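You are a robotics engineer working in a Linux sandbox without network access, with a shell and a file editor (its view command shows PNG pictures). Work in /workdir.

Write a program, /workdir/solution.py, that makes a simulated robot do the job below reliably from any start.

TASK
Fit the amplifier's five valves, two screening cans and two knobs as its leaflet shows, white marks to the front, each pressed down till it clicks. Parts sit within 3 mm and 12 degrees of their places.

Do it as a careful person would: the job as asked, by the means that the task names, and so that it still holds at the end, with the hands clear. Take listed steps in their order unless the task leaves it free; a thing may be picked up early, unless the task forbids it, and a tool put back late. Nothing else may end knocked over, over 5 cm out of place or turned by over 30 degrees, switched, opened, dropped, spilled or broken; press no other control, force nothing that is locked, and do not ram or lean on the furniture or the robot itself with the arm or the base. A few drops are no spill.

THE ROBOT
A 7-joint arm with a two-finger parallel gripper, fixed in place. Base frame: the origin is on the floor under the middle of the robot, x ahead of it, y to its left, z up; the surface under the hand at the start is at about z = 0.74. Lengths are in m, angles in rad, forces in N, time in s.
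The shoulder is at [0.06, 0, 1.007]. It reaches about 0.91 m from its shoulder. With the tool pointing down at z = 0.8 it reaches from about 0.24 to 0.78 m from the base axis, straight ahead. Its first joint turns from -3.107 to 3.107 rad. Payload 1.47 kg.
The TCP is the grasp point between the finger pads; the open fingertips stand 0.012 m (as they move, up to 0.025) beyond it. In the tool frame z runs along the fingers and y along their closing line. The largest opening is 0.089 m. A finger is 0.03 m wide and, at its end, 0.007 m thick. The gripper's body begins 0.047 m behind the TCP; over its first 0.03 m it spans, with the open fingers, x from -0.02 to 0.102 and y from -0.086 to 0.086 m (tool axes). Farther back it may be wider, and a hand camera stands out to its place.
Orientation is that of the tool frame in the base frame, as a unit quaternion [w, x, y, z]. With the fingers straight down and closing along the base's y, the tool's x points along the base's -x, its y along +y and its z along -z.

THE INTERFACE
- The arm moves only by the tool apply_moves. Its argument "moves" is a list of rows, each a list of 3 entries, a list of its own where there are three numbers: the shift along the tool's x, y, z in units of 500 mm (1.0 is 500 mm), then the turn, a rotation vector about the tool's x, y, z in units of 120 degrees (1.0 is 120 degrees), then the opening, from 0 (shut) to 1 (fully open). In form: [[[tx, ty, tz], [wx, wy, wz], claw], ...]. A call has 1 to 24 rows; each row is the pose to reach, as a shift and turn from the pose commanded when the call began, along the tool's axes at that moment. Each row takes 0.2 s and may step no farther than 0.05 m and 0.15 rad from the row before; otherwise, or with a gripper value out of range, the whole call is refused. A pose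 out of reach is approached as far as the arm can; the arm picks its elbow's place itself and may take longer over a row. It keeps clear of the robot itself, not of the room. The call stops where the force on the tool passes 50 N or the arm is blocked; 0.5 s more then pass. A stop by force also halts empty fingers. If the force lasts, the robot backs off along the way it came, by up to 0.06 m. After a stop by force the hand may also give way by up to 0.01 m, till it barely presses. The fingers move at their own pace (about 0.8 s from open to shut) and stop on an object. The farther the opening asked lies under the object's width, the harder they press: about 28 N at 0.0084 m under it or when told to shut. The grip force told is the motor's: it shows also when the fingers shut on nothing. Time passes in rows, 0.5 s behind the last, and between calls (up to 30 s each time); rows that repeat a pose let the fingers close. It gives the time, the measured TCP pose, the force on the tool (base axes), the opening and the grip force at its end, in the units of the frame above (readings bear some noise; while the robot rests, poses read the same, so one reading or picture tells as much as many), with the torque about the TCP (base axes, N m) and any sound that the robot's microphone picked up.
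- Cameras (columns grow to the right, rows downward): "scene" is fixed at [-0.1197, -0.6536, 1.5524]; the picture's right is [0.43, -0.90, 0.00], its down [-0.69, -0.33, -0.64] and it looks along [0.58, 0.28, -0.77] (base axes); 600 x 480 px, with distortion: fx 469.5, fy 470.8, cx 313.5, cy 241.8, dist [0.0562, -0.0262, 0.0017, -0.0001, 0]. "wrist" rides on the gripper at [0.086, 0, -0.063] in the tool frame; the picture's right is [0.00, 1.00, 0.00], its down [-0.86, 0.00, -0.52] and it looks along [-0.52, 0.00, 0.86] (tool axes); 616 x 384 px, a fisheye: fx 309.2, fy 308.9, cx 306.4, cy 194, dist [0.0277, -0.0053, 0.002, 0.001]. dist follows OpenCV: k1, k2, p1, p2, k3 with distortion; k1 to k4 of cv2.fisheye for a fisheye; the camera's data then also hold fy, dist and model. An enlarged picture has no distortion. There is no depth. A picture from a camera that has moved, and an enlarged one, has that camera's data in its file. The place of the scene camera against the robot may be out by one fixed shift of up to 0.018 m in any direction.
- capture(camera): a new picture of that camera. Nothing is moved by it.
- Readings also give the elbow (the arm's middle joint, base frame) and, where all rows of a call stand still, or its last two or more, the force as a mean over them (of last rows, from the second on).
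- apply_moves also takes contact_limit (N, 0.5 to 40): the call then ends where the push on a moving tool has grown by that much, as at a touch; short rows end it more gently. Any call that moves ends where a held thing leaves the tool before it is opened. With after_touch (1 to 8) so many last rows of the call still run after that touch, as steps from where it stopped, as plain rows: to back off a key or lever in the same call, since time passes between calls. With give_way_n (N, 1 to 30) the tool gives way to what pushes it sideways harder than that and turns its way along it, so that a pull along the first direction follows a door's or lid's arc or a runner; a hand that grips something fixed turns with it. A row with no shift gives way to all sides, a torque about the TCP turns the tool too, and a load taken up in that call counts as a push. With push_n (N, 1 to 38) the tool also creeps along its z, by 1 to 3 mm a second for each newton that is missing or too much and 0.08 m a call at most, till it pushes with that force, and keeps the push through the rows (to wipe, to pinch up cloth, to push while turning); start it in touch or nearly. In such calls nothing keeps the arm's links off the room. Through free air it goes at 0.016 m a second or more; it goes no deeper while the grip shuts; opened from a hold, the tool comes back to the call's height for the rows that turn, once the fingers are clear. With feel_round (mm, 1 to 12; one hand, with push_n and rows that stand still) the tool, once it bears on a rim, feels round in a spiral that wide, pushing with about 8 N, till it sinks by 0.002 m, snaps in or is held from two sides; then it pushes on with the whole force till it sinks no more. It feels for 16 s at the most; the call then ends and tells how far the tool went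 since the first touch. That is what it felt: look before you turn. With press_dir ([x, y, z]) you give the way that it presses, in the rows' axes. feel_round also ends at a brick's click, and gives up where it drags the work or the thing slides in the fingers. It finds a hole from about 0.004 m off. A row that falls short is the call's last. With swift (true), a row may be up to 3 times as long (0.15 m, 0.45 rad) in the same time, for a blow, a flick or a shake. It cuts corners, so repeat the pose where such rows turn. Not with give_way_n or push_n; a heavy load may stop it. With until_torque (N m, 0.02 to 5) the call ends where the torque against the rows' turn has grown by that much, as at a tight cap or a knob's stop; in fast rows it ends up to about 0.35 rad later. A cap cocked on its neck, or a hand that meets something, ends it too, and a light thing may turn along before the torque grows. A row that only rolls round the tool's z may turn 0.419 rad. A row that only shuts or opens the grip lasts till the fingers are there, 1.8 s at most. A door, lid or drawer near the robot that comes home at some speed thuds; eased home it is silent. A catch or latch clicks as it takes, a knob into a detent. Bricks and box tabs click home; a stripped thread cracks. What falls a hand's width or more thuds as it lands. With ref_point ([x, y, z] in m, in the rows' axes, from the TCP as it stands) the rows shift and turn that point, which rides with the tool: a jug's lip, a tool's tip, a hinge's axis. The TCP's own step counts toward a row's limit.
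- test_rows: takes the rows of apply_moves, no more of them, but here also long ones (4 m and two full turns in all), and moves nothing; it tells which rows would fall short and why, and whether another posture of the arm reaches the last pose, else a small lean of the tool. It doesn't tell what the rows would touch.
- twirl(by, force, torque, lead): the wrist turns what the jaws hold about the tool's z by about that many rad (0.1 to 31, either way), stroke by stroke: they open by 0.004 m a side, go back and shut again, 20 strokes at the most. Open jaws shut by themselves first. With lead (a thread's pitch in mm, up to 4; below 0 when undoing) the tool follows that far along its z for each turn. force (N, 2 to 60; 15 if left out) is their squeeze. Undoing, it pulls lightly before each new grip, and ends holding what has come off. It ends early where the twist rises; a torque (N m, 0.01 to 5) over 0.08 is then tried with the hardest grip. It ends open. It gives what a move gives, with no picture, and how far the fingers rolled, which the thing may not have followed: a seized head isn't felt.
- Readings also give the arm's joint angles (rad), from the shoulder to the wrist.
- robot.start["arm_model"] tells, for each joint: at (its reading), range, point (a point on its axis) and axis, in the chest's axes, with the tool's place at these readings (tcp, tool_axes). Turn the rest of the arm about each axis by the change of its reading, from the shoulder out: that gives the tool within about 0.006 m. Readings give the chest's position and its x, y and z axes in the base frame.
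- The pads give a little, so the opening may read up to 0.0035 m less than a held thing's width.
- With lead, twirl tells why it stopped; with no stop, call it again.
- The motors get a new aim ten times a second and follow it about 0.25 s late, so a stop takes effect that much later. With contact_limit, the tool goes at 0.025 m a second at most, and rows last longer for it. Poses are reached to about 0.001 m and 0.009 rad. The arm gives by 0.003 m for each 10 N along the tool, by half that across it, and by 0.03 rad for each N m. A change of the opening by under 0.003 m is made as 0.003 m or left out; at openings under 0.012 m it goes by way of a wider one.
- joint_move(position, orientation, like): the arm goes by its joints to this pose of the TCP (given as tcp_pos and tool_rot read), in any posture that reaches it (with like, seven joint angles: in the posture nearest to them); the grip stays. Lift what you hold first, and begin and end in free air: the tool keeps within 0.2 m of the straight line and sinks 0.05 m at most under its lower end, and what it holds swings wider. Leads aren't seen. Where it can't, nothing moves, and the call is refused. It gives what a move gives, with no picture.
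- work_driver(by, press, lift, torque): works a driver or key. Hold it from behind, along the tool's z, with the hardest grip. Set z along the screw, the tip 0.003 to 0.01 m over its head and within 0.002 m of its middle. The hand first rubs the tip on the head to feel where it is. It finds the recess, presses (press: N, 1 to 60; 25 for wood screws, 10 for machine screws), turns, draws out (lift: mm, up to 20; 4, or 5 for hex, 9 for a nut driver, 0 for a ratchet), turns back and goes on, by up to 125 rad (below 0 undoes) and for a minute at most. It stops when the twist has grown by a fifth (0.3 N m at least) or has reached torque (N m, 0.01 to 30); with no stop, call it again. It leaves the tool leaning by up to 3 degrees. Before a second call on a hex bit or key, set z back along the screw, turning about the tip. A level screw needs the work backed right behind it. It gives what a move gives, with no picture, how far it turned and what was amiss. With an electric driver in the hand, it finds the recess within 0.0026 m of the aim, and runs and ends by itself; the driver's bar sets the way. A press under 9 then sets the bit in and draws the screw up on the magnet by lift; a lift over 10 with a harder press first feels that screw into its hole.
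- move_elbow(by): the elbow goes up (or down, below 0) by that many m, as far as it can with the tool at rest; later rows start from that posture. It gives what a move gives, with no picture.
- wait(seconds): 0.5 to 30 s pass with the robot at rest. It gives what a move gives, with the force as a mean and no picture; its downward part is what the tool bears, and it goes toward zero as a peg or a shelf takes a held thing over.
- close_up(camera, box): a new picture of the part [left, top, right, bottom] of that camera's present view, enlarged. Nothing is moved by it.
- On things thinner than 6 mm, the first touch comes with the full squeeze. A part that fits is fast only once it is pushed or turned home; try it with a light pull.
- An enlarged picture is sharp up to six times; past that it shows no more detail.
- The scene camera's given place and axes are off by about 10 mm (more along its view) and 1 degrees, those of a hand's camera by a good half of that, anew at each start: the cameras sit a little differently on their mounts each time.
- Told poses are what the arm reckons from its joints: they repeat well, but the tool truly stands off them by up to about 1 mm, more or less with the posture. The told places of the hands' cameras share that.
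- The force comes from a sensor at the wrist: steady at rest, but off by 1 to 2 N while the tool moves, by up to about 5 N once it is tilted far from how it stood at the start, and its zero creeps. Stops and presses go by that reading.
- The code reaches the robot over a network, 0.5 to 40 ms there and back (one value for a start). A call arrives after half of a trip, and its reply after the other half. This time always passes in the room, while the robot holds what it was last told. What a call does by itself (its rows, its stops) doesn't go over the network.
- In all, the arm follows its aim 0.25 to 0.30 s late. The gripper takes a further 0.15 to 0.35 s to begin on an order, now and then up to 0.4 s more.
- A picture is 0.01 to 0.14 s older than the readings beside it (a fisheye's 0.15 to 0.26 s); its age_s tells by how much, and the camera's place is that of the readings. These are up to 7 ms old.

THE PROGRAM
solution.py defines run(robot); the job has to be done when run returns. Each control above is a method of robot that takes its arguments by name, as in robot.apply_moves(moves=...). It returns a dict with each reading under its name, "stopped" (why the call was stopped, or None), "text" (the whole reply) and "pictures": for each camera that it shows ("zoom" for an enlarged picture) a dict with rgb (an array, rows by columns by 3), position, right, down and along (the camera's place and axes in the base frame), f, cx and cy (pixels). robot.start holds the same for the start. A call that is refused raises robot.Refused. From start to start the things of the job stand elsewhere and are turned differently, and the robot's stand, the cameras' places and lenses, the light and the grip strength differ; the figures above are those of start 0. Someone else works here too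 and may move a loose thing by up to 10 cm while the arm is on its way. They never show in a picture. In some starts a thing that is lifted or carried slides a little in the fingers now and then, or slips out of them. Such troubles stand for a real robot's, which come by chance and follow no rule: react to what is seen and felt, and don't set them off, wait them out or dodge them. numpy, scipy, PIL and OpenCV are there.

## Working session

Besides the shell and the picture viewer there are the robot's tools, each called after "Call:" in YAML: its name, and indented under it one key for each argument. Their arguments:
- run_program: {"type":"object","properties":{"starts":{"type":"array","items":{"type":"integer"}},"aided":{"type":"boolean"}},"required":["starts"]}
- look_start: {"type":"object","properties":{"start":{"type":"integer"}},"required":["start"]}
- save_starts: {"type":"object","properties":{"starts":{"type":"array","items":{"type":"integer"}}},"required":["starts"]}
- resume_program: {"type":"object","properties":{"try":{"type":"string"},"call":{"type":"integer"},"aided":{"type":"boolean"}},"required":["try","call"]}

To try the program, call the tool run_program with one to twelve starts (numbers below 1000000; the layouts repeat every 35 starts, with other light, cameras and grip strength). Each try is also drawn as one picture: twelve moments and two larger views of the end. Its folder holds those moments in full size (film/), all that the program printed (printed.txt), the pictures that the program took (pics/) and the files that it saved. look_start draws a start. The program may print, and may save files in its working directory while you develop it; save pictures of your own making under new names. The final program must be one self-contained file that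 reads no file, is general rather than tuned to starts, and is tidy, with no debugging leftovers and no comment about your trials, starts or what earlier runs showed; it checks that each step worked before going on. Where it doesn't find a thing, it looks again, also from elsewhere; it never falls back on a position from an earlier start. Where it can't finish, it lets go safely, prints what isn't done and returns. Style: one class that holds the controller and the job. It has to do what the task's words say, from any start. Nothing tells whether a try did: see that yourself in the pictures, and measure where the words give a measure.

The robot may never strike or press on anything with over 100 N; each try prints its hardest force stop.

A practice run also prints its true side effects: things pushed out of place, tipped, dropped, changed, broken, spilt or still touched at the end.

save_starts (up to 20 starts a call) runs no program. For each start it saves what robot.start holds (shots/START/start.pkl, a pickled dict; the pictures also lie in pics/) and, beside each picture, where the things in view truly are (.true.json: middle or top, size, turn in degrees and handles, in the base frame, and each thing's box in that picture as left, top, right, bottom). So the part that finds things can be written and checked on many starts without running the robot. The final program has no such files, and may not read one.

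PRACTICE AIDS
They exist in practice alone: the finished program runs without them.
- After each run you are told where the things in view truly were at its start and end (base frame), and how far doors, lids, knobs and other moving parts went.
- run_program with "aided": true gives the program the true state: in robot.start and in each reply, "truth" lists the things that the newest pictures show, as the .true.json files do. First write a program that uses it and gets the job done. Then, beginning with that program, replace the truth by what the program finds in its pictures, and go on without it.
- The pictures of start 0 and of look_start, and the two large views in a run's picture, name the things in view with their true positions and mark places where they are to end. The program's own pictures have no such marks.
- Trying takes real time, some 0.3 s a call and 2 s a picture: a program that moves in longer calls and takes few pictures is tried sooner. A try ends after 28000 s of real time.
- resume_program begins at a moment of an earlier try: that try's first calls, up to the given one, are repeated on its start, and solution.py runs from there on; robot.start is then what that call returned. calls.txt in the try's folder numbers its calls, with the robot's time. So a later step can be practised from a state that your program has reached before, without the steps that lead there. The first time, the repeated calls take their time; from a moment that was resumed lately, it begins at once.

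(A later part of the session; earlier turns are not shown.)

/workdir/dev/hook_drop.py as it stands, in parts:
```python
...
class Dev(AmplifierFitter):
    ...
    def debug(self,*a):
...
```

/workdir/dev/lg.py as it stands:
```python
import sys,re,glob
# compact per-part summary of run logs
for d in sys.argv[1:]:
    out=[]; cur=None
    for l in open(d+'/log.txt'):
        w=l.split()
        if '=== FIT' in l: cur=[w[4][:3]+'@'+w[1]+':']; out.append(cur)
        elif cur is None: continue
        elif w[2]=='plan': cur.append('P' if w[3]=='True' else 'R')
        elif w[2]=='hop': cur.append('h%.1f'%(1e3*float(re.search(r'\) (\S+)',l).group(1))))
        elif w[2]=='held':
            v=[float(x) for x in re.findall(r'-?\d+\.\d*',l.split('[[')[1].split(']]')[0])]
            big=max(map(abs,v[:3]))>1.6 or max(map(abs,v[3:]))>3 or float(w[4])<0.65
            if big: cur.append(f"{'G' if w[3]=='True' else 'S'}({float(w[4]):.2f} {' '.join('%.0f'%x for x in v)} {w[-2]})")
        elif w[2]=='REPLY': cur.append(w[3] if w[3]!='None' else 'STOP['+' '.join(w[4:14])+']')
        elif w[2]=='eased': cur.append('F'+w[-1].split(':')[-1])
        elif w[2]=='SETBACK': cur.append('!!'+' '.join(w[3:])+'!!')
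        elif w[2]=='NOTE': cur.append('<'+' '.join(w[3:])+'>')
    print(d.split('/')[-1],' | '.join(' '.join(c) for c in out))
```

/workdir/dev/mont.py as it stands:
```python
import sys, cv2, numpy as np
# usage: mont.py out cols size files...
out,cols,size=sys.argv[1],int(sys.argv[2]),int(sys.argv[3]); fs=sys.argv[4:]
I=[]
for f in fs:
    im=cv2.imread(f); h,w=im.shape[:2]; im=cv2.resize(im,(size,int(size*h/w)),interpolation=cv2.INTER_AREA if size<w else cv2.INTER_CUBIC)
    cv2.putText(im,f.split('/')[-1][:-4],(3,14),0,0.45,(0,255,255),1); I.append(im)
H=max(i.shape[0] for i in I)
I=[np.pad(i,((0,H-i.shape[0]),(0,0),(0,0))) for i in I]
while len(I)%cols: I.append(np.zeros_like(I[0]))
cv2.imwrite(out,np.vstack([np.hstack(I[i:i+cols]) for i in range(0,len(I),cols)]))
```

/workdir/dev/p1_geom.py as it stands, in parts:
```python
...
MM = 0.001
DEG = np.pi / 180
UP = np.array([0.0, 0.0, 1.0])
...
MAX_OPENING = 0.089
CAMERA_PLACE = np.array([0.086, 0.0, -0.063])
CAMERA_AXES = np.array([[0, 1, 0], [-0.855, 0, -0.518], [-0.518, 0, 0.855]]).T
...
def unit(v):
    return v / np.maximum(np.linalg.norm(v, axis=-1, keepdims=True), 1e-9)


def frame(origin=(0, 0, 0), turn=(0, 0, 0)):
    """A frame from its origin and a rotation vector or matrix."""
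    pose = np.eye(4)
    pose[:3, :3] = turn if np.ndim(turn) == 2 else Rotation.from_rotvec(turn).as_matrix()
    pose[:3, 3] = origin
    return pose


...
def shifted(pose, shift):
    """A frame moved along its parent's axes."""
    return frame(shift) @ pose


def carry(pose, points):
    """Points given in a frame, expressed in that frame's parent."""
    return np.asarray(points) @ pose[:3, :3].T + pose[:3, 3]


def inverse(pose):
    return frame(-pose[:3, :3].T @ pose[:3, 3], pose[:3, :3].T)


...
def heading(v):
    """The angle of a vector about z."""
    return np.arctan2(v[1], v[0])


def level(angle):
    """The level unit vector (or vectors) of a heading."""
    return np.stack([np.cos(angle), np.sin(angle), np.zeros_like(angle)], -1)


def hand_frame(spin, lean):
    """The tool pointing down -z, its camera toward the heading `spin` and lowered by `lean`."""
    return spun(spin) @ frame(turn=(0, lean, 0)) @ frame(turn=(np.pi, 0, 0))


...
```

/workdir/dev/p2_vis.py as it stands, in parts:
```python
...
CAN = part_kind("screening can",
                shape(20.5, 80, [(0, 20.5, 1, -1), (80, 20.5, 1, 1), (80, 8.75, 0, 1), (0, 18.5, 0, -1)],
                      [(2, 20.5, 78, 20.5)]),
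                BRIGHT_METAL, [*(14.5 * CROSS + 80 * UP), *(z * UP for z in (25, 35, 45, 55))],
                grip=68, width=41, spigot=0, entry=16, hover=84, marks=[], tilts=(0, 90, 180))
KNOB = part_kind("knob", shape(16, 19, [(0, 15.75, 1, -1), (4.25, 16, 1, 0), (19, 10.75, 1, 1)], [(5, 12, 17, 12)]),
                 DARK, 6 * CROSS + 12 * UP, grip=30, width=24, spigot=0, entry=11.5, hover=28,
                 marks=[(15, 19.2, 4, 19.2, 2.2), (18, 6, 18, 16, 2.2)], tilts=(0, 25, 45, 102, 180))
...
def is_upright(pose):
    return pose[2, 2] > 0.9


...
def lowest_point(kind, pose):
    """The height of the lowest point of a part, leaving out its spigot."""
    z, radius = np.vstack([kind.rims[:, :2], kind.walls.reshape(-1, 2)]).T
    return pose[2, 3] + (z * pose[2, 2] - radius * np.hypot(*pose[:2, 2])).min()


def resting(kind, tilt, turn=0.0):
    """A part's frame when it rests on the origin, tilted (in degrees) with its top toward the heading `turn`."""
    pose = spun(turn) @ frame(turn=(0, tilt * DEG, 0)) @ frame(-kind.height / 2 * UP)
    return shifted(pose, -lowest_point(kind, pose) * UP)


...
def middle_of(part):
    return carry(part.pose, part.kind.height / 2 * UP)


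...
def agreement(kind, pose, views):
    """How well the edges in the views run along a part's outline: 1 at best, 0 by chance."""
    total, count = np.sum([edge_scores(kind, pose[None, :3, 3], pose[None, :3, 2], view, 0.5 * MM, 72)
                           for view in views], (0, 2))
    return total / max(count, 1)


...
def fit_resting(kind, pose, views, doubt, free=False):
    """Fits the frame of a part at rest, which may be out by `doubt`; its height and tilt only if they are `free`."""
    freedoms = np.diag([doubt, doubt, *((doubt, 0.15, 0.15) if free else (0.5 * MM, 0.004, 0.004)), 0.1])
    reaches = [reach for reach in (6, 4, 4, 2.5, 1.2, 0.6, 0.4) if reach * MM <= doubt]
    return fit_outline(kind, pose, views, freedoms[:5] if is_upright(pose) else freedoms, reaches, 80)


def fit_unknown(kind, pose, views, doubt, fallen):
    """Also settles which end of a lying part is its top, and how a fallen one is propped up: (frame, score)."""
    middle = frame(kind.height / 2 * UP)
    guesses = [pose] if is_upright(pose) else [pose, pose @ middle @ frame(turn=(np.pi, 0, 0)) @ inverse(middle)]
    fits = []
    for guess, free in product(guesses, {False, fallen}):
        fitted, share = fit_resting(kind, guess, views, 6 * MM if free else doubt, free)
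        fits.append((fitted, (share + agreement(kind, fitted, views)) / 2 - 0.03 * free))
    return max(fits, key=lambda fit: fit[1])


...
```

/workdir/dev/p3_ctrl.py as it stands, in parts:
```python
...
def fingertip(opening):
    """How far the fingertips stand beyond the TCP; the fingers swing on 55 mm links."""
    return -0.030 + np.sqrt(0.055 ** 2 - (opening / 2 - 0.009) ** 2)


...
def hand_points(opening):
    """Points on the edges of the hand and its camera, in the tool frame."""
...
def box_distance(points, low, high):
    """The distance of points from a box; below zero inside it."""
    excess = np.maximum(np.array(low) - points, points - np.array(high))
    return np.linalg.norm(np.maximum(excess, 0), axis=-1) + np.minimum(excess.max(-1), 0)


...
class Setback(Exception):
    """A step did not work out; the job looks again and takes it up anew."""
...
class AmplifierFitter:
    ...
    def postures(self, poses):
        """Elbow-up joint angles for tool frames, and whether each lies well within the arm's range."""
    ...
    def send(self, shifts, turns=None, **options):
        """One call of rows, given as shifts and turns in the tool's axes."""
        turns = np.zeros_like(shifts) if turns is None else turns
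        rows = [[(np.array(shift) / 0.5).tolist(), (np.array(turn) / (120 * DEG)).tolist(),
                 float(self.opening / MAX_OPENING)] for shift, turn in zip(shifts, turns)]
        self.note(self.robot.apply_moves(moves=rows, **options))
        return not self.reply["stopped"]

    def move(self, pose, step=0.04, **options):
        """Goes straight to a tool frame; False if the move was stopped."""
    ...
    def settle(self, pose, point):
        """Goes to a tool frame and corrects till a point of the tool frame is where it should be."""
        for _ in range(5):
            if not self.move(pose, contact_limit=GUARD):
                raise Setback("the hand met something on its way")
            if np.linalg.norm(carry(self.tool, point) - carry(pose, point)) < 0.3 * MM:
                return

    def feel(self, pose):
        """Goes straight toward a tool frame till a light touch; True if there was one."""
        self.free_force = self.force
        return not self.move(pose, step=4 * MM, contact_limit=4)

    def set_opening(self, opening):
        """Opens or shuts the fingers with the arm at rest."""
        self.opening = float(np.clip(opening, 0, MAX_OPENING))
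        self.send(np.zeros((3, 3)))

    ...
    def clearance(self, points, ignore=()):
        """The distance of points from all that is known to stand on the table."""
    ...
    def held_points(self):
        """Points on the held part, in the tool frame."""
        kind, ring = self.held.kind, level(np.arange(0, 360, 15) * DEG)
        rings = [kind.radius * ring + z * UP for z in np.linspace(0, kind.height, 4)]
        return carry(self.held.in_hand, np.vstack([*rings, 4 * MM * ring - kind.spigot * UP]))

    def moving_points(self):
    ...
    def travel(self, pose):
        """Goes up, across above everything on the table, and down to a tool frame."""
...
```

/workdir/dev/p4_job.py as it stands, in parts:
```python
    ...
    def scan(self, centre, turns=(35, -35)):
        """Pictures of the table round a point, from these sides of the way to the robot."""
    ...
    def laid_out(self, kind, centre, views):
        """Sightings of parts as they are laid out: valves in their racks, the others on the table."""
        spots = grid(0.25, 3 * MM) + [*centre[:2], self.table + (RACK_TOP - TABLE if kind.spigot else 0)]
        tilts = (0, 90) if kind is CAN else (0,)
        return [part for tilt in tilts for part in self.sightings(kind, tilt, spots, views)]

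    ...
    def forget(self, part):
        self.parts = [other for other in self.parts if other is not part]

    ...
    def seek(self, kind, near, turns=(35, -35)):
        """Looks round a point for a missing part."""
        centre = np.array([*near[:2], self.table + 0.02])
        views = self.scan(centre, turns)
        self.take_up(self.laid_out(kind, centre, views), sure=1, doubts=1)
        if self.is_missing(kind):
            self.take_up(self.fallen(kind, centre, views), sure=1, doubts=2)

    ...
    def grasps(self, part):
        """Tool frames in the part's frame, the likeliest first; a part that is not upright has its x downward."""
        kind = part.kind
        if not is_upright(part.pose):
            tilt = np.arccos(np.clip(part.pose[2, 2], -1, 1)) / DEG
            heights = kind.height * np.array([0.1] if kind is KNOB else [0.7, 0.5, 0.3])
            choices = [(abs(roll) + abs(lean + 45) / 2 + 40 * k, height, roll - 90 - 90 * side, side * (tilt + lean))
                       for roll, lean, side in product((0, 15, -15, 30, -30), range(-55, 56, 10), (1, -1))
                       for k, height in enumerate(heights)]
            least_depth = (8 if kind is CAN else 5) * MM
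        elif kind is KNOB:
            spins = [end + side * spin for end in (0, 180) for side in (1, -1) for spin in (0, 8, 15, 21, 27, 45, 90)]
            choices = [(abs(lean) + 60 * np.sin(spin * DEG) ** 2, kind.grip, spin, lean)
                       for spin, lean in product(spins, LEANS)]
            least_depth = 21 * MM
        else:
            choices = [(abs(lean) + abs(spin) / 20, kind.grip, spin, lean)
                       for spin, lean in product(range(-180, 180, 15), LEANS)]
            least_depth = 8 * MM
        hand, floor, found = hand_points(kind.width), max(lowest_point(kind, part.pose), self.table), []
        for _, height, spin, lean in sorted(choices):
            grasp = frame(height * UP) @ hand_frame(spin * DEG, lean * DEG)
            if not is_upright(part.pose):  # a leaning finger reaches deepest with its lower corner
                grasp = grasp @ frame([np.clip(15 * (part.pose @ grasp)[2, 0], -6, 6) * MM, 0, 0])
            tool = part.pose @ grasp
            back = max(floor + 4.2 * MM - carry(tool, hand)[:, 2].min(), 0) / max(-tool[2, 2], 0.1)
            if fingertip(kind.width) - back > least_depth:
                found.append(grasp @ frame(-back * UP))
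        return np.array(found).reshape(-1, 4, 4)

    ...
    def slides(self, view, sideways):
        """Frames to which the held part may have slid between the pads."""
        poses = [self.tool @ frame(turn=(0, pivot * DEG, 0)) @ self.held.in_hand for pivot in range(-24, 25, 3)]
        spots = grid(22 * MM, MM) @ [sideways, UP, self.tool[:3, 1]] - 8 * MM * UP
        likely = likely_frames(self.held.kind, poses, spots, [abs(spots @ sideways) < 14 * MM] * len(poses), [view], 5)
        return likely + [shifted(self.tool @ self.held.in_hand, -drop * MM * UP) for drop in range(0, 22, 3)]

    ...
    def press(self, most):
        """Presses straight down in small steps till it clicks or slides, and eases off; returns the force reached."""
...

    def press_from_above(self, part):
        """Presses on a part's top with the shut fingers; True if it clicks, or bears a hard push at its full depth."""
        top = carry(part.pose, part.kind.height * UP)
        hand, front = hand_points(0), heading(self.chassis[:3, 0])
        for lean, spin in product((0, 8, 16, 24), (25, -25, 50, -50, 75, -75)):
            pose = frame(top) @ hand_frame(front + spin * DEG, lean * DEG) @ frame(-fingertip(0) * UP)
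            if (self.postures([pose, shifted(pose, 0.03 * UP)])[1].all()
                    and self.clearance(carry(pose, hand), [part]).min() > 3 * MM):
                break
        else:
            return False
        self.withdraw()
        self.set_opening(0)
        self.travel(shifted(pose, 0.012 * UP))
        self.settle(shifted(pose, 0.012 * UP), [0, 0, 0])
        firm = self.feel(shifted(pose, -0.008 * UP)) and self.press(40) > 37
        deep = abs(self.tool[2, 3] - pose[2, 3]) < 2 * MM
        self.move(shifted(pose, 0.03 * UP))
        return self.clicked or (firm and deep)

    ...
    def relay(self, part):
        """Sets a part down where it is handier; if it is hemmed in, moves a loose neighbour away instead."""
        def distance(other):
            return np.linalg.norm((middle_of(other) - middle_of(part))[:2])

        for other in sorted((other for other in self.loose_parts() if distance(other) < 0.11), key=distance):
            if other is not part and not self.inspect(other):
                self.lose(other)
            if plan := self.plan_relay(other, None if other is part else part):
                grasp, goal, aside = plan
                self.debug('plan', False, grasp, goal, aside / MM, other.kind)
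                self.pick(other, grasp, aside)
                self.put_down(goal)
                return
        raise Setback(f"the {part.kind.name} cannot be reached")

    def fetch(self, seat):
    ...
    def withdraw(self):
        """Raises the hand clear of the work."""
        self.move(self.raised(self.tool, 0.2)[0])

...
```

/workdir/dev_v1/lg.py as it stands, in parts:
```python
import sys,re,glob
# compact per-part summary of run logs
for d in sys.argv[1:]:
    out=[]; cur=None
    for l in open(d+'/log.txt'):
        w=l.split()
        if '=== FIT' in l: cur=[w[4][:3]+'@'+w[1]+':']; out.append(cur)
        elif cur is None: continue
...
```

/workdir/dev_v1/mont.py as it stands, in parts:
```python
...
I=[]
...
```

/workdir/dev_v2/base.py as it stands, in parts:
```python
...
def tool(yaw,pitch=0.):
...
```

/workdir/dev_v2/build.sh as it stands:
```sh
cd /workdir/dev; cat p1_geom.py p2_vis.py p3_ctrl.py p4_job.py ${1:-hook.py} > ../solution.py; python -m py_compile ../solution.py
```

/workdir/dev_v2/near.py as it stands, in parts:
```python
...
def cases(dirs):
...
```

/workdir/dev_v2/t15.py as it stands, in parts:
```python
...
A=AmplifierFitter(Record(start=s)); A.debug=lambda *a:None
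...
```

Call:
run_program:
  starts: [2,6,11,19,27,33]
  aided: true

```text
start 2: the program ran to its end; ended at 924 s after 600 calls; force stops 0; side effects: none; picture: runs/034_start2/film.png
truly, at the start (base frame, m): brown based valve middle [0.662, 0.226, 0.798], turned -62.0 degrees; black based valve middle [0.588, 0.216, 0.796], turned -32.0 degrees; black based valve middle [0.6, -0.257, 0.796], turned -133.0 degrees; red valve middle [0.525, -0.266, 0.784], turned -48.0 degrees; red valve middle [0.513, 0.206, 0.784], turned -117.0 degrees; screening can middle [0.629, 0.316, 0.78], turned -92.0 degrees; screening can middle [0.703, -0.328, 0.78], turned -97.0 degrees; pointer knob middle [0.445, 0.331, 0.749], turned 168.0 degrees; pointer knob middle [0.628, -0.388, 0.749], turned -53.0 degrees; amplifier chassis middle [0.6, -0.02, 0.792], turned -90.0 degrees; long valve rack middle [0.588, 0.216, 0.751], turned -82.0 degrees
truly, at the end (base frame, m): brown based valve middle [0.656, -0.02, 0.838], turned -90.0 degrees; black based valve middle [0.588, 0.02, 0.836], turned -90.0 degrees; black based valve middle [0.588, -0.06, 0.836], turned -89.0 degrees; red valve middle [0.588, -0.14, 0.824], turned -90.0 degrees; red valve middle [0.588, 0.1, 0.824], turned -90.0 degrees; screening can middle [0.588, 0.1, 0.826], turned 108.0 degrees; screening can middle [0.588, -0.14, 0.826], turned 111.0 degrees; pointer knob middle [0.531, 0.06, 0.799], turned -89.0 degrees; pointer knob middle [0.531, -0.1, 0.799], turned -91.0 degrees; amplifier chassis middle [0.6, -0.02, 0.792], turned -90.0 degrees; short valve rack middle [0.563, -0.262, 0.751], turned -83.0 degrees; long valve rack middle [0.588, 0.216, 0.751], turned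 -82.0 degrees; amplifier leaflet middle [0.855, 0.075, 0.873], turned -89.0 degrees
Setback: the screening can slipped out of the fingers.
Setback: the screening can was not where it had been.

start 6: the program ran to its end; ended at 1060 s after 677 calls; force stops 0; side effects: none; picture: runs/034_start6/film.png
truly, at the start (base frame, m): brown based valve middle [0.687, 0.163, 0.798], turned -71.0 degrees; black based valve middle [0.612, 0.164, 0.796], turned -41.0 degrees; black based valve middle [0.64, -0.308, 0.796], turned -142.0 degrees; red valve middle [0.565, -0.305, 0.784], turned -57.0 degrees; red valve middle [0.537, 0.166, 0.784], turned -126.0 degrees; screening can middle [0.579, 0.241, 0.78], turned -80.0 degrees; screening can middle [0.584, -0.439, 0.78], turned -124.0 degrees; pointer knob middle [0.428, 0.265, 0.749], turned -112.0 degrees; pointer knob middle [0.458, -0.426, 0.749], turned -17.0 degrees; long valve rack middle [0.612, 0.164, 0.751], turned -91.0 degrees
truly, at the end (base frame, m): brown based valve middle [0.656, -0.07, 0.838], turned -90.0 degrees; black based valve middle [0.588, -0.03, 0.836], turned -90.0 degrees; black based valve middle [0.588, -0.11, 0.836], turned -90.0 degrees; red valve middle [0.588, -0.19, 0.824], turned -90.0 degrees; red valve middle [0.588, 0.05, 0.824], turned -90.0 degrees; screening can middle [0.588, 0.05, 0.826], turned 155.0 degrees; screening can middle [0.588, -0.19, 0.826], turned 86.0 degrees; pointer knob middle [0.531, 0.01, 0.799], turned -90.0 degrees; pointer knob middle [0.531, -0.15, 0.799], turned -90.0 degrees; amplifier chassis middle [0.6, -0.07, 0.792], turned -90.0 degrees; short valve rack middle [0.603, -0.307, 0.751], turned -92.0 degrees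; amplifier leaflet middle [0.88, -0.108, 0.873], turned -92.0 degrees; long valve rack middle [0.612, 0.164, 0.751], turned -91.0 degrees
Setback: the screening can was not where it had been.
Setback: the screening can slipped out of the fingers.
Setback: the knob slipped out of the fingers.

start 11: the program ran to its end; ended at 2028 s after 935 calls; force stops 0; side effects: va tone on the floor; picture: runs/034_start11/film.png
truly, at the start (base frame, m): brown based valve middle [0.666, 0.259, 0.798], turned -72.0 degrees; black based valve middle [0.591, 0.261, 0.796], turned -42.0 degrees; black based valve middle [0.646, -0.204, 0.796], turned -138.0 degrees; red valve middle [0.571, -0.206, 0.784], turned -53.0 degrees; red valve middle [0.516, 0.264, 0.784], turned -127.0 degrees; screening can middle [0.588, 0.385, 0.76], turned -105.0 degrees; screening can middle [0.574, -0.308, 0.78], turned -99.0 degrees; pointer knob middle [0.415, 0.313, 0.749], turned -172.0 degrees; pointer knob middle [0.419, -0.212, 0.749], turned -3.0 degrees; amplifier chassis middle [0.6, 0.03, 0.792], turned -90.0 degrees; long valve rack middle [0.591, 0.261, 0.751], turned -92.0 degrees; short valve rack middle [0.609, -0.205, 0.751], turned -88.0 degrees
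truly, at the end (base frame, m): brown based valve middle [0.656, 0.03, 0.838], turned -90.0 degrees; black based valve middle [0.588, 0.07, 0.836], turned -90.0 degrees; black based valve middle [0.588, -0.01, 0.836], turned -90.0 degrees; red valve middle [0.588, -0.09, 0.824], turned -90.0 degrees; red valve middle [0.588, 0.15, 0.824], turned -90.0 degrees; screening can middle [0.588, 0.15, 0.826], turned 20.0 degrees; screening can middle [0.588, -0.09, 0.826], turned 86.0 degrees; pointer knob middle [0.531, 0.11, 0.799], turned -90.0 degrees; long valve rack middle [0.591, 0.261, 0.751], turned -92.0 degrees; amplifier chassis middle [0.6, 0.03, 0.792], turned -90.0 degrees; amplifier leaflet middle [0.89, 0.13, 0.873], turned -90.0 degrees; spool of wire middle [0.91, 0.43, 0.76], turned -90.0 degrees
Setback: the screening can slipped out of the fingers.
Setback: the knob slipped out of the fingers.
Setback: a knob is nowhere to be seen.
FAILED 8 knob

start 19: the program ran to its end; ended at 2025 s after 937 calls; force stops 0; side effects: none; picture: runs/034_start19/film.png
truly, at the start (base frame, m): brown based valve middle [0.623, 0.167, 0.798], turned -67.0 degrees; black based valve middle [0.548, 0.163, 0.796], turned -37.0 degrees; black based valve middle [0.617, -0.297, 0.796], turned -138.0 degrees; red valve middle [0.542, -0.3, 0.784], turned -53.0 degrees; red valve middle [0.474, 0.158, 0.784], turned -122.0 degrees; screening can middle [0.555, 0.259, 0.78], turned -77.0 degrees; screening can middle [0.642, -0.399, 0.78], turned -83.0 degrees; pointer knob middle [0.483, 0.309, 0.749], turned -160.0 degrees; pointer knob middle [0.574, -0.394, 0.749], turned -18.0 degrees; amplifier chassis middle [0.55, -0.07, 0.792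], turned -90.0 degrees; long valve rack middle [0.548, 0.163, 0.751], turned -87.0 degrees
truly, at the end (base frame, m): brown based valve middle [0.606, -0.07, 0.838], turned -90.0 degrees; black based valve middle [0.538, -0.03, 0.836], turned -90.0 degrees; black based valve middle [0.538, -0.11, 0.836], turned -89.0 degrees; red valve middle [0.538, -0.19, 0.824], turned -90.0 degrees; red valve middle [0.538, 0.05, 0.824], turned -90.0 degrees; screening can middle [0.538, 0.05, 0.826], turned 132.0 degrees; screening can middle [0.538, -0.19, 0.826], turned 131.0 degrees; pointer knob middle [0.481, 0.01, 0.799], turned -89.0 degrees; pointer knob middle [0.606, -0.261, 0.77], turned -29.0 degrees; cream rudder middle [0.49, 0.691, 0.771], turned 90.0 degrees; leeboard middle [0.545, 0.704, 0.771], turned 0.0 degrees; steering wheel middle [0.6, 0.708, 0.79], turned -90.0 degrees; black windlass middle [0.485, 0.795, 0.754], turned -70.0 degrees; fittings rack middle [0.6, 0.71, 0.76], turned -90.0 degrees; leeboard middle [0.655, 0.715, 0.771], turned 180.0 degrees; long hatch cover middle [0.485, 0.89, 0.75], turned -82.0 degrees
Setback: the knob was not where it had been.
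Setback: the knob slipped out of the fingers.
Setback: the knob slipped out of the fingers.
Setback: a knob is nowhere to be seen.
FAILED 8 knob

start 27: the program ran to its end; ended at 718 s after 475 calls; force stops 0; side effects: none; picture: runs/034_start27/film.png
truly, at the start (base frame, m): brown based valve middle [0.666, 0.156, 0.798], turned -70.0 degrees; black based valve middle [0.591, 0.156, 0.796], turned -40.0 degrees; black based valve middle [0.609, -0.295, 0.796], turned -141.0 degrees; red valve middle [0.534, -0.294, 0.784], turned -56.0 degrees; red valve middle [0.516, 0.156, 0.784], turned -125.0 degrees; screening can middle [0.625, 0.273, 0.76], turned -41.0 degrees; screening can middle [0.568, -0.387, 0.78], turned -77.0 degrees; pointer knob middle [0.366, 0.197, 0.749], turned -169.0 degrees; pointer knob middle [0.39, -0.309, 0.749], turned -52.0 degrees; amplifier chassis middle [0.6, -0.07, 0.792], turned -90.0 degrees; short valve rack middle [0.571, -0.295, 0.751], turned -91.0 degrees; long valve rack middle [0.591, 0.156, 0.751], turned -90.0 degrees
truly, at the end (base frame, m): brown based valve middle [0.656, -0.07, 0.838], turned -90.0 degrees; black based valve middle [0.588, -0.03, 0.836], turned -90.0 degrees; black based valve middle [0.588, -0.11, 0.836], turned -90.0 degrees; red valve middle [0.588, 0.05, 0.824], turned -90.0 degrees; screening can middle [0.588, 0.05, 0.826], turned 31.0 degrees; screening can middle [0.588, -0.19, 0.826], turned 132.0 degrees; pointer knob middle [0.483, 0.095, 0.754], turned -38.0 degrees; pointer knob middle [0.39, -0.309, 0.749], turned -52.0 degrees; long valve rack middle [0.591, 0.156, 0.751], turned -90.0 degrees; amplifier chassis middle [0.6, -0.07, 0.792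], turned -90.0 degrees; amplifier leaflet middle [0.866, -0.085, 0.873], turned -92.0 degrees
Setback: the knob slipped out of the fingers.
Setback: the knob cannot be reached.
Setback: the knob cannot be reached.
Setback: the knob cannot be reached.
Setback: the knob cannot be reached.
Setback: the knob cannot be reached.
FAILED 7 knob

start 33: the program ran to its end; ended at 1206 s after 783 calls; force stops 0; side effects: none; picture: runs/034_start33/film.png
truly, at the start (base frame, m): brown based valve middle [0.664, 0.21, 0.798], turned -74.0 degrees; black based valve middle [0.589, 0.215, 0.796], turned -44.0 degrees; black based valve middle [0.601, -0.267, 0.796], turned -143.0 degrees; red valve middle [0.526, -0.263, 0.784], turned -58.0 degrees; red valve middle [0.514, 0.221, 0.784], turned -129.0 degrees; screening can middle [0.627, 0.341, 0.78], turned -80.0 degrees; screening can middle [0.584, -0.368, 0.78], turned -103.0 degrees; pointer knob middle [0.506, 0.338, 0.749], turned -122.0 degrees; pointer knob middle [0.372, -0.32, 0.749], turned -68.0 degrees; long valve rack middle [0.589, 0.215, 0.751], turned -94.0 degrees; amplifier chassis middle [0.6, -0.02, 0.792], turned -90.0 degrees
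truly, at the end (base frame, m): brown based valve middle [0.656, -0.02, 0.838], turned -90.0 degrees; black based valve middle [0.588, 0.02, 0.836], turned -90.0 degrees; black based valve middle [0.588, -0.06, 0.836], turned -90.0 degrees; red valve middle [0.588, -0.14, 0.824], turned -90.0 degrees; screening can middle [0.588, 0.1, 0.826], turned 118.0 degrees; screening can middle [0.431, -0.345, 0.78], turned -101.0 degrees; pointer knob middle [0.506, 0.338, 0.749], turned -122.0 degrees; pointer knob middle [0.372, -0.32, 0.749], turned -68.0 degrees; short valve rack middle [0.564, -0.265, 0.751], turned -93.0 degrees; amplifier chassis middle [0.6, -0.02, 0.792], turned -90.0 degrees
Setback: the screening can slipped out of the fingers.
Setback: the screening can slipped out of the fingers.
Setback: the screening can did not go down into its place.
Setback: the arm did not get where it was sent.
Setback: the screening can did not go down into its place.
Setback: the screening can did not go down into its place.
Setback: the screening can did not go down into its place.
FAILED 6 screening can
```

```bash
cd /workdir && python dev/lg.py runs/034* | sed 's/|/\n /g' | grep -vE 'bla@|red@' | cut -c1-420; grep -n -A60 'FIT screening can \[ 12. 120' runs/034_start33/log.txt | sed -n 1,75p | cut -c1-190
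```

```text
034_start11 bro@c35: P h1.1 snap F21/6 
  scr@c257: R R P h1.7 snap F17/1 
  scr@c380: P thud <dropped [ 12. -119. 24.] T0 [-78. 320. -41.] T90> !!the screening can slipped out of the fingers!! 
  scr@c421: R R S(0.61 0 1 1 0 -0 -0 d54) P h2.0 snap F22/3 
  kno@c541: P h1.5 snap F16/5 
  kno@c585: P thud, <dropped [ 70. -79. -3.] T0 [ 722. 604. -788.] T101> !!the knob slipped out of the fingers!! 
  kno@c634: !!a knob is nowhere to be seen!! <FAILED [ 70. -79. -3.] T0 [ 722. 604. -788.] T101>
034_start19 bro@c35: P h0.9 snap F23/4 
  scr@c248: P h1.5 snap F18/1 
  scr@c296: P S(0.89 2 1 0 0 0 -0 d37) h1.0 F22/2 snap F25/6 
  kno@c370: P !!the knob was not where it had been!! 
  kno@c396: P thud <dropped [ 87. -387. -53.] T180 [-24. 324. -53.] T0> !!the knob slipped out of the fingers!! 
  kno@c436: R <put T102 [209. 209. -49.] T101 [-24. 324. -53.] T0> R <put T24 [179. 94. -53.] T0 [-24. 324. -53.] T0> P h10.2 h2.9 snap F19/6 
  kno@c584: P thud <dropped [ 69. -80. -3.] T0 [-56. 191. -32.] T153> !!the knob slipped out of the fingers!! 
  kno@c628: !!a knob is nowhere to be seen!! <FAILED [ 69. -80. -3.] T0 [-56. 191. -32.] T153>
034_start2 bro@c35: P h1.2 snap F25/4 
  scr@c265: P thud <dropped [ -83. -354. -41.] T90 [-103. 306. -22.] T0> !!the screening can slipped out of the fingers!! 
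  scr@c309: R R S(0.75 -1 -0 -3 -0 -1 0 d40) P h1.8 snap F17/2 
  scr@c421: P !!the screening can was not where it had been!! 
  scr@c447: P h1.0 snap F24/6 
  kno@c501: P S(0.91 0 1 -0 -0 0 6 d60) h9.7 h2.9 snap F27/5 
  kno@c550: P h10.1 h3.1 snap F21/5
034_start27 bro@c35: P G(0.91 -2 -1 0 1 -1 0 d5) h-0.4 snap F24/3 
  scr@c263: R P h0.8 snap F21/4 
  scr@c347: P S(0.94 0 -2 -0 -0 -0 0 d41) h1.5 snap F14/5 
  kno@c392: P thud <dropped [ 117. -165. -48.] T101 [209. 239. -53.] T0> !!the knob slipped out of the fingers!! 
  kno@c433: !!the knob cannot be reached!! 
  kno@c441: !!the knob cannot be reached!! 
  kno@c449: !!the knob cannot be reached!! 
  kno@c457: !!the knob cannot be reached!! 
  kno@c465: !!the knob cannot be reached!! <FAILED [ 117. -165. -48.] T101 [209. 239. -53.] T0>
034_start33 bro@c35: P h-0.6 snap F21/4 
  scr@c254: P thud <dropped [ -74. -357. -41.] T90 [ 17. 347. -22.] T0> !!the screening can slipped out of the fingers!! 
  scr@c298: R R P h1.3 snap F18/2 
  scr@c418: P thud <dropped> !!the screening can slipped out of the fingers!! 
  scr@c461: P h71.9 h72.5 h72.1 h72.6 !!the screening can did not go down into its place!! S(0.58 2 -2 -3 -0 -1 0 d63) 
  scr@c527: P !!the arm did not get where it was sent!! S(0.38 0 -0 -0 -0 0 -0 d67) 
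  scr@c574: P h72.5 h72.9 h72.7 h72.7 !!the screening can did not go down into its place!! S(0.66 2 -2 0 -0 -1 0 d81) 
  scr@c640: P h72.8 h72.7 h72.7 h72.8 !!the screening can did not go down into its place!! S(0.67 1 -2 -0 -0 -0 0 d93) 
  scr@c712: P h72.2 h72.5 h72.5 h72.4 !!the screening can did not go down into its place!! <FAILED [ 13. -121. 24.] T0 [ 13. 119. 108.] T180> S(0.70 1 -2 -4 -0 -1 0 d105)
034_start6 bro@c35: P h0.7 snap F24/4 
  scr@c254: !!the screening can was not where it had been!! 
  scr@c276: P thud <dropped [-108. -310. -41.] T90 [ 15. 369. -22.] T0> !!the screening can slipped out of the fingers!! 
  scr@c320: R R P h1.7 snap F18/4 
  scr@c438: P h0.8 snap F21/5 
  kno@c491: P h0.7 snap F25/7 
  kno@c537: P thud <dropped [ 69. -80. -3.] T0 [151. 321. -49.] T101> !!the knob slipped out of the fingers!! 
  kno@c581: R <put T24 [ 69. -80. -3.] T0 [178. 137. -53.] T0> P h0.6 snap F24/3
107:634s c418 === FIT screening can [ 12. 120. -16.]
108-648s c426 refit screening can 0.7673 [[ 584.8 -368.4  739.3] [-0.  0.  0.]] d47 0.0627
109-648s c426 plan True [[ 0.  0. 68.] [180.   0.   0.]] [[ 588.9 -140.8  786. ] [  -0.   -0. -150.]] [-0.  0. -0.]
110-660s c430 refit screening can 0.8765 [[-0.  -0.   0.3] [-0.  -0.1 -0. ]] d48 0.0627
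111-674s c443 held True 0.9364 [[-0.  -0.1  0. ] [ 0.3 -0.  -0. ]] d49 0.0403
112-678s c445 REPLY thud None [[ 595.2 -363.6  925. ] [178.4   0.4 -23.2]] 0.0465 [-0.12  0.09 -0.31]
113-681s c447 NOTE dropped
114-682s c448 SETBACK the screening can slipped out of the fingers
115-697s c455 scan s50 2 46.5298
116-717s c461 refit screening can 0.6602 [[ 444.3 -344.6  739.9] [ 0. -0.  0.]] d51 0.0888
117-717s c461 part screening can [156. 324. -22.] tilt 0 0.6602 False
118:717s c461 === FIT screening can [ 12. 120. -16.]
119-731s c467 refit screening can 0.6571 [[ 444.2 -344.4  740.4] [-0. -0.  0.]] d52 0.0888
120-731s c467 plan True [[ 0.  0. 68.] [180.   0.   0.]] [[ 588.9 -140.8  786. ] [  -0.   -0. -150.]] [-0.  0. -0.]
121-743s c470 refit screening can 0.7204 [[ 0.  -0.1 -0.5] [-0. -0.  0.]] d53 0.0627
122-757s c482 held True 0.9430 [[-0.3 -0.2  0.1] [ 0.2 -0.3  0. ]] d54 0.0403
123-764s c486 held False 0.9284 [[-0.6  1.   0.5] [ 0.  -0.1  0. ]] d55 0.0403
124-764s c486 landmark  0.8353 [[ 1.  -0.4 -0.1] [0. 0. 0.]] d56 0.0403
125-764s c486 goal shape 0.0012 [[ 13.1 120.1 -16.1] [ 0.  0. 30.]]
126-770s c492 hop (0, 0, 0) 0.0719 [[-0.3  0.4 71.9] [ 0.  -0.1  0. ]]
127-771s c494 held False 0.9166 [[-0.5  0.3  0.2] [-0.   0.2 -0. ]] d57 0.0403
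128-771s c494 landmark  0.8106 [[-1.1  0.7 -0. ] [0. 0. 0.]] d58 0.0403
129-771s c494 goal shape 0.0014 [[ 11.7 120.1 -16.1] [ 0.  0. 30.]]
130-778s c500 hop (0, 0, 0) 0.0725 [[ 0.   0.8 72.5] [-0.  0.  0.]]
131-778s c502 held False 0.9251 [[ 0.1  0.1 -0.2] [-0.   0.2 -0. ]] d59 0.0400
132-778s c502 landmark  0.8243 [[-0.1 -0.3 -0. ] [0. 0. 0.]] d60 0.0400
133-778s c502 goal shape 0.0011 [[ 11.8 119.8 -16.1] [ 0.  0. 30.]]
134-785s c508 hop (0, 0, 6) 0.0721 [[ 0.1  0.5 72.1] [ 0.1 -0.1 -0.1]]
135-786s c510 held False 0.9400 [[-0.  -0.2  0.3] [-0.  -0.1  0. ]] d61 0.0400
136-786s c510 landmark  0.8222 [[-0.3  0.3 -0. ] [0. 0. 0.]] d62 0.0400
137-786s c510 goal shape 0.0007 [[ 11.4 119.9 -16.2] [ 0.  0. 30.]]
138-790s c514 hop (0, 0, -6) 0.0726 [[-0.7  0.2 72.6] [ 0.1  0.4 -0.4]]
139-792s c515 SETBACK the screening can did not go down into its place
140-802s c519 held False 0.5762 [[ 2.3 -1.8 -3.3] [-0.2 -1.1  0. ]] d63 0.0400
141:813s c527 === FIT screening can [ 12. 120. -16.]
142-827s c535 refit screening can 0.6660 [[ 443.6 -344.6  740.3] [0. 0. 0.]] d64 0.0633
143-827s c535 plan True [[ 0.  0. 68.] [180.   0.   0.]] [[ 588.9 -140.8  786. ] [  -0.   -0. -150.]] [-0.  0.  0.]
144-840s c539 refit screening can 0.7448 [[ 0.  -0.5 -0.3] [-0.1 -0.1  0. ]] d65 0.0633
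145-853s c550 held True 0.9372 [[ 0.1  0.  -0. ] [ 0.6  0.1 -0. ]] d66 0.0403
146-860s c553 SETBACK the arm did not get where it was sent
147-870s c557 held False 0.3843 [[ 0.  -0.2 -0.1] [-0.1  0.1 -0. ]] d67 0.0403
148-890s c568 scan s68 2 68.4496
149-912s c574 refit screening can 0.6068 [[ 434.7 -346.2  739.9] [-0. -0.  0.]] d69 0.0885
150-912s c574 part screening can [166. 325. -22.] tilt 0 0.6068 False
151:912s c574 === FIT screening can [ 12. 120. -16.]
152-928s c581 refit screening can 0.6588 [[ 434.4 -346.3  740.2] [ 0. -0.  0.]] d70 0.0885
153-928s c581 plan True [[ 0.  0. 68.] [180.   0.   0.]] [[ 588.9 -140.8  786. ] [  -0.   -0. -150.]] [-0.  0.  0.]
154-939s c584 refit screening can 0.7376 [[-0.1  0.3 -0.4] [-0.1 -0.1  0. ]] d71 0.0624
155-954s c597 held True 0.9406 [[-0.1 -0.4  0.1] [ 0.2 -0.1  0. ]] d72 0.0403
156-961s c601 held False 0.9228 [[-0.7  1.2  0.3] [ 0.   0.1 -0. ]] d73 0.0403
157-961s c601 landmark  0.8058 [[ 0.4 -0.  -0. ] [0. 0. 0.]] d74 0.0403
158-961s c601 goal shape 0.0020 [[ 12.4 120.2 -16. ] [ 0.  0. 30.]]
159-967s c607 hop (0, 0, 0) 0.0725 [[-0.6  0.3 72.5] [-0.1 -0.   0.2]]
160-968s c609 held False 0.9309 [[0.1 0.  0.1] [-0.2 -0.3  0. ]] d75 0.0403
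161-968s c609 landmark  0.8302 [[-0.5  0.4 -0. ] [0. 0. 0.]] d76 0.0403
162-968s c609 goal shape 0.0004 [[ 11.8 120.3 -16.1] [ 0.  0. 30.]]
163-974s c615 hop (0, 0, 0) 0.0729 [[-0.7  0.4 72.9] [ 0.1 -0.1  0.2]]
164-976s c617 held False 0.9389 [[-0.1  0.2  0. ] [-0.1 -0.   0. ]] d77 0.0403
165-976s c617 landmark  0.8157 [[-0.1  0.1 -0. ] [0. 0. 0.]] d78 0.0403
166-976s c617 goal shape 0.0006 [[ 11.6 120.2 -16.1] [ 0.  0. 30.]]
167-982s c623 hop (0, 0, 6) 0.0727 [[-0.2  0.2 72.7] [-0.   0.  -0.1]]
168-983s c625 held False 0.9367 [[ 0.  -0.4  0.1] [-0.2 -0.1  0. ]] d79 0.0403
169-983s c625 landmark  0.8161 [[-0.1 -0.1 -0. ] [0. 0. 0.]] d80 0.0403
170-983s c625 goal shape 0.0005 [[ 11.6 120.1 -16.1] [ 0.  0. 30.]]
171-990s c631 hop (0, 0, -6) 0.0727 [[ 0.4  0.3 72.7] [-0.3 -0.3  0.4]]
172-990s c632 SETBACK the screening can did not go down into its place
173-1001s c636 held False 0.6596 [[ 1.7 -1.7  0.2] [-0.2 -1.2  0. ]] d81 0.0403
174:1008s c640 === FIT screening can [ 12. 120. -16.]
175-1022s c648 refit screening can 0.6417 [[ 434.  -345.7  739.6] [-0.  -0.1 -0. ]] d82 0.0636
176-1022s c648 plan True [[ 0.  0. 68.] [180.   0.   0.]] [[ 588.9 -140.8  786. ] [  -0.   -0. -150.]] [ 0.  0. -0.]
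177-1035s c652 refit screening can 0.7358 [[-0.3 -0.1 -0.1] [-0. -0.  0.]] d83 0.0633
178-1050s c665 held True 0.9504 [[ 0.3 -0.4  0.2] [ 0.5 -0.4  0. ]] d84 0.0403
179-1057s c669 held False 0.9236 [[-1.3  1.5  0.7] [ 0.1  0.5 -0. ]] d85 0.0403
180-1057s c669 landmark  0.8061 [[-0.2 -0.3 -0. ] [0. 0. 0.]] d86 0.0403
181-1057s c669 goal shape 0.0024 [[ 12.  119.6 -16. ] [ 0.  0. 30.]]
```

```bash
cd /workdir && f=$(ls runs/034_start27/d*_refit.jpg | tail -1); python dev/mont.py view/a.png 4 450 runs/034_start33/d052_refit.jpg runs/034_start33/d067_held.jpg runs/034_start33/d063_held.jpg $f
```

```text
(no output)
```

View /workdir/view/a.png

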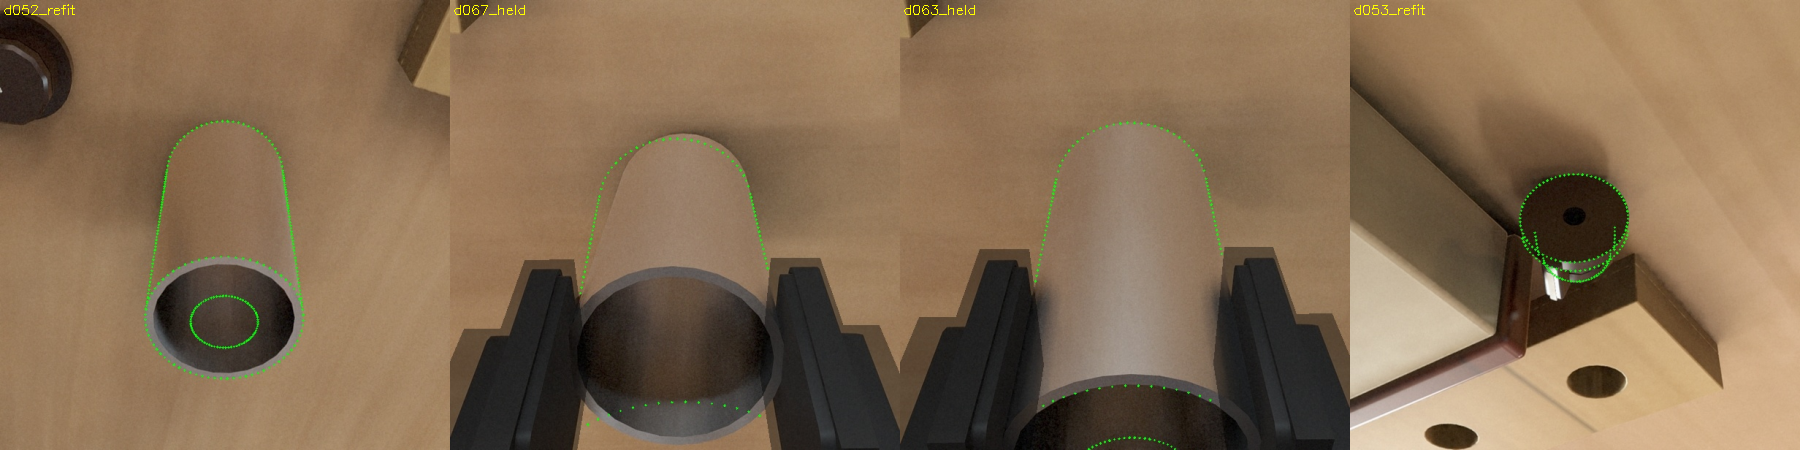

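```bash
cd /workdir && cat > dev/ed.py <<'E'
def edit(p,pairs):
    s=open(p).read()
    for a,b in pairs:
        assert s.count(a)==1,(p,a,s.count(a)); s=s.replace(a,b)
    open(p,'w').write(s)
E
cd dev && python - <<'E'
from ed import edit
edit('p2_vis.py',[
 ('''    """Also settles which end of a lying part is its top, and how a fallen one is propped up: (frame, score)."""
    middle = frame(kind.height / 2 * UP)
    guesses = [pose] if is_upright(pose) else [pose, pose @ middle @ frame(turn=(np.pi, 0, 0)) @ inverse(middle)]
''','''    """Also settles which end of a part is its top, and how a fallen one is propped up: (frame, score)."""
    upended = pose @ frame(kind.height * UP, (np.pi, 0, 0))
    guesses = [pose] if is_upright(pose) and kind is not CAN else [pose, upended]
'''),
 ('''def resting(kind, tilt, turn=0.0):''','''def hull_points(kind):
    """Points that enclose a part, in its frame."""
    ring = level(np.arange(0, 360, 15) * DEG)
    rings = [kind.radius * ring + z * UP for z in np.linspace(0, kind.height, 4)]
    return np.vstack([*rings, 4 * MM * ring - kind.spigot * UP])


def resting(kind, tilt, turn=0.0):'''),
])
edit('p1_geom.py',[
 ('''CAMERA_PLACE = ''','''PALM_BOX = MM * np.array([[-22, -86, -150], [104, 86, -45]])
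CAMERA_PLACE = '''),
])
edit('p3_ctrl.py',[
 ('''        kind, ring = self.held.kind, level(np.arange(0, 360, 15) * DEG)
        rings = [kind.radius * ring + z * UP for z in np.linspace(0, kind.height, 4)]
        return carry(self.held.in_hand, np.vstack([*rings, 4 * MM * ring - kind.spigot * UP]))
''','''        return carry(self.held.in_hand, hull_points(self.held.kind))
'''),
])
edit('p4_job.py',[
 ('''        hand, floor, found = hand_points(kind.width), max(lowest_point(kind, part.pose), self.table), []
''','''        hand, hull, found = hand_points(kind.width), hull_points(kind), []
        floor = max(lowest_point(kind, part.pose), self.table)
'''),
 ('''            if fingertip(kind.width) - back > least_depth:
                found.append(grasp @ frame(-back * UP))
''','''            grasp = grasp @ frame(-back * UP)
            clear_of_palm = box_distance(carry(inverse(grasp), hull), *PALM_BOX).min() > 0
            if fingertip(kind.width) - back > least_depth and clear_of_palm:
                found.append(grasp)
'''),
 ("self.tool[:3, 1]] - 8 * MM * UP","self.tool[:3, 1]] - 14 * MM * UP"),
 ("for drop in range(0, 22, 3)]","for drop in range(0, 34, 3)]"),
 ('''    def press_from_above(self, part):
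''','''    def poking(self, part, point, spins, stroke):
        """A tool frame with the shut fingertips on a point of a part, and room for a stroke from there, or None."""
        for lean, spin in product((0, 8, 16, 24, 32), spins):
            pose = frame(point) @ hand_frame(spin, lean * DEG) @ frame(-fingertip(0) * UP)
            poses = [pose, shifted(pose, stroke), shifted(pose, 0.03 * UP)]
            points = np.vstack([carry(tool, hand_points(0)) for tool in poses])
            if self.postures(poses)[1].all() and self.clearance(points, [part]).min() > 3 * MM:
                return pose
        return None

    def poke(self, pose):
        """Lowers the shut fingers to a tool frame; whether they touch something there."""
        self.withdraw()
        self.set_opening(0)
        self.travel(shifted(pose, 0.012 * UP))
        self.settle(shifted(pose, 0.012 * UP), [0, 0, 0])
        return self.feel(shifted(pose, -0.008 * UP))

    def drag(self, part):
        """Draws a toppled part toward the open table with the shut fingertips on it; whether there was a way."""
        kind, middle = part.kind, middle_of(part)
        ways = level(np.arange(0, 360, 15) * DEG)
        paths = middle + np.linspace(0, 0.15, 16)[:, None, None] * ways
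        gaps = np.minimum(self.clearance(paths, [part]), 0.08)
        merits = gaps.mean(0) + 0.01 * ways @ unit(carry(self.chassis, [0.2, 0, 0]) - middle)
        centre = carry(part.pose, 2 * MM * UP) if kind is KNOB else middle
        top = np.array([*centre[:2], centre[2] + kind.radius])
        for k in np.argsort(-merits):
            if gaps[:6, k].min() < gaps[0, k] - 2 * MM:
                continue
            pose = self.poking(part, top, heading(ways[k]) + np.array([0, 180, 90, -90]) * DEG, 0.04 * ways[k])
            if pose is not None:
                if self.poke(pose):
                    stroke = np.linspace(0, 0.04, 13)[1:, None] * ways[k] @ self.tool[:3, :3]
                    self.send(stroke, push_n=3, press_dir=(-self.tool[2, :3]).tolist())
                self.move(shifted(self.tool, 0.05 * UP))
                self.set_opening(MAX_OPENING)
                return True
        return False

    def press_from_above(self, part):
'''),
 ('''        hand, front = hand_points(0), heading(self.chassis[:3, 0])
        for lean, spin in product((0, 8, 16, 24), (25, -25, 50, -50, 75, -75)):
            pose = frame(top) @ hand_frame(front + spin * DEG, lean * DEG) @ frame(-fingertip(0) * UP)
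            if (self.postures([pose, shifted(pose, 0.03 * UP)])[1].all()
                    and self.clearance(carry(pose, hand), [part]).min() > 3 * MM):
                break
        else:
            return False
        self.withdraw()
        self.set_opening(0)
        self.travel(shifted(pose, 0.012 * UP))
        self.settle(shifted(pose, 0.012 * UP), [0, 0, 0])
        firm = self.feel(shifted(pose, -0.008 * UP)) and self.press(40) > 37
''','''        spins = heading(self.chassis[:3, 0]) + np.array([25, -25, 50, -50, 75, -75]) * DEG
        pose = self.poking(part, top, spins, np.zeros(3))
        if pose is None:
            return False
        firm = self.poke(pose) and self.press(40) > 37
'''),
 ('''        """Sets a part down where it is handier; if it is hemmed in, moves a loose neighbour away instead."""
''','''        """Sets a part down where it is handier; if it is hemmed in, moves a loose neighbour away or drags it out."""
'''),
 ('''        raise Setback(f"the {part.kind.name} cannot be reached")
''','''        if is_upright(part.pose) and part.kind is not KNOB or not self.drag(part):
            raise Setback(f"the {part.kind.name} cannot be reached")
        self.debug('NOTE dragged')
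        self.forget(part)
        self.seek(part.kind, self.tool[:3, 3])
'''),
])
E
cd ..; sh dev/build.sh; cat > /tmp/v.py <<'E'
import sys; sys.path.insert(0,'/workdir/dev')
from t15 import *
T=lambda p:round(np.arccos(np.clip(p[2,2],-1,1))/DEG)
rows=[]
for c in cases(glob.glob('runs/03[24]*')):
    if c.kind is CAN and c.pose[2,2]>0.9:
        v=c.views(); up=c.pose@frame(CAN.height*UP,(np.pi,0,0))
        s=[(lambda f:(f[1]+agreement(CAN,f[0],v))/2)(fit_resting(CAN,g,v,6*MM)) for g in (c.pose,up)]
        rows.append((round(s[0]-s[1],2),c.tag))
print(sorted(rows)[:10],len(rows))
rows=[]
for d in glob.glob('runs/03[24]*'):
    for f in ('s001','s002'):
        c,v=scan(f'{d}/{f}.pkl'); rows+=[(T(p.pose),round(p.score,2)) for p in A.laid_out(CAN,c,v) if p.score>0.5]
print(sorted(rows))
E
python /tmp/v.py
```

```text
[(np.float64(-0.22), '034_start33 d51'), (np.float64(-0.22), '034_start33 d70'), (np.float64(-0.21), '034_start33 d52'), (np.float64(-0.2), '034_start33 d64'), (np.float64(-0.2), '034_start33 d82'), (np.float64(-0.17), '034_start33 d69'), (np.float64(-0.17), '034_start33 d94'), (np.float64(0.02), '034_start6 d28'), (np.float64(0.11), '034_start27 d38'), (np.float64(0.12), '032_start60 d29')] 46
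[(0, np.float64(0.64)), (0, np.float64(0.77)), (0, np.float64(0.77)), (0, np.float64(0.78)), (0, np.float64(0.78)), (0, np.float64(0.79)), (0, np.float64(0.79)), (0, np.float64(0.79)), (0, np.float64(0.8)), (0, np.float64(0.8)), (0, np.float64(0.8)), (0, np.float64(0.8)), (0, np.float64(0.81)), (0, np.float64(0.81)), (0, np.float64(0.81)), (0, np.float64(0.82)), (0, np.float64(0.82)), (0, np.float64(0.83)), (0, np.float64(0.83)), (0, np.float64(0.83)), (90, np.float64(0.65)), (90, np.float64(0.69)), (90, np.float64(0.75)), (90, np.float64(0.76)), (90, np.float64(0.76)), (90, np.float64(0.79))]
```

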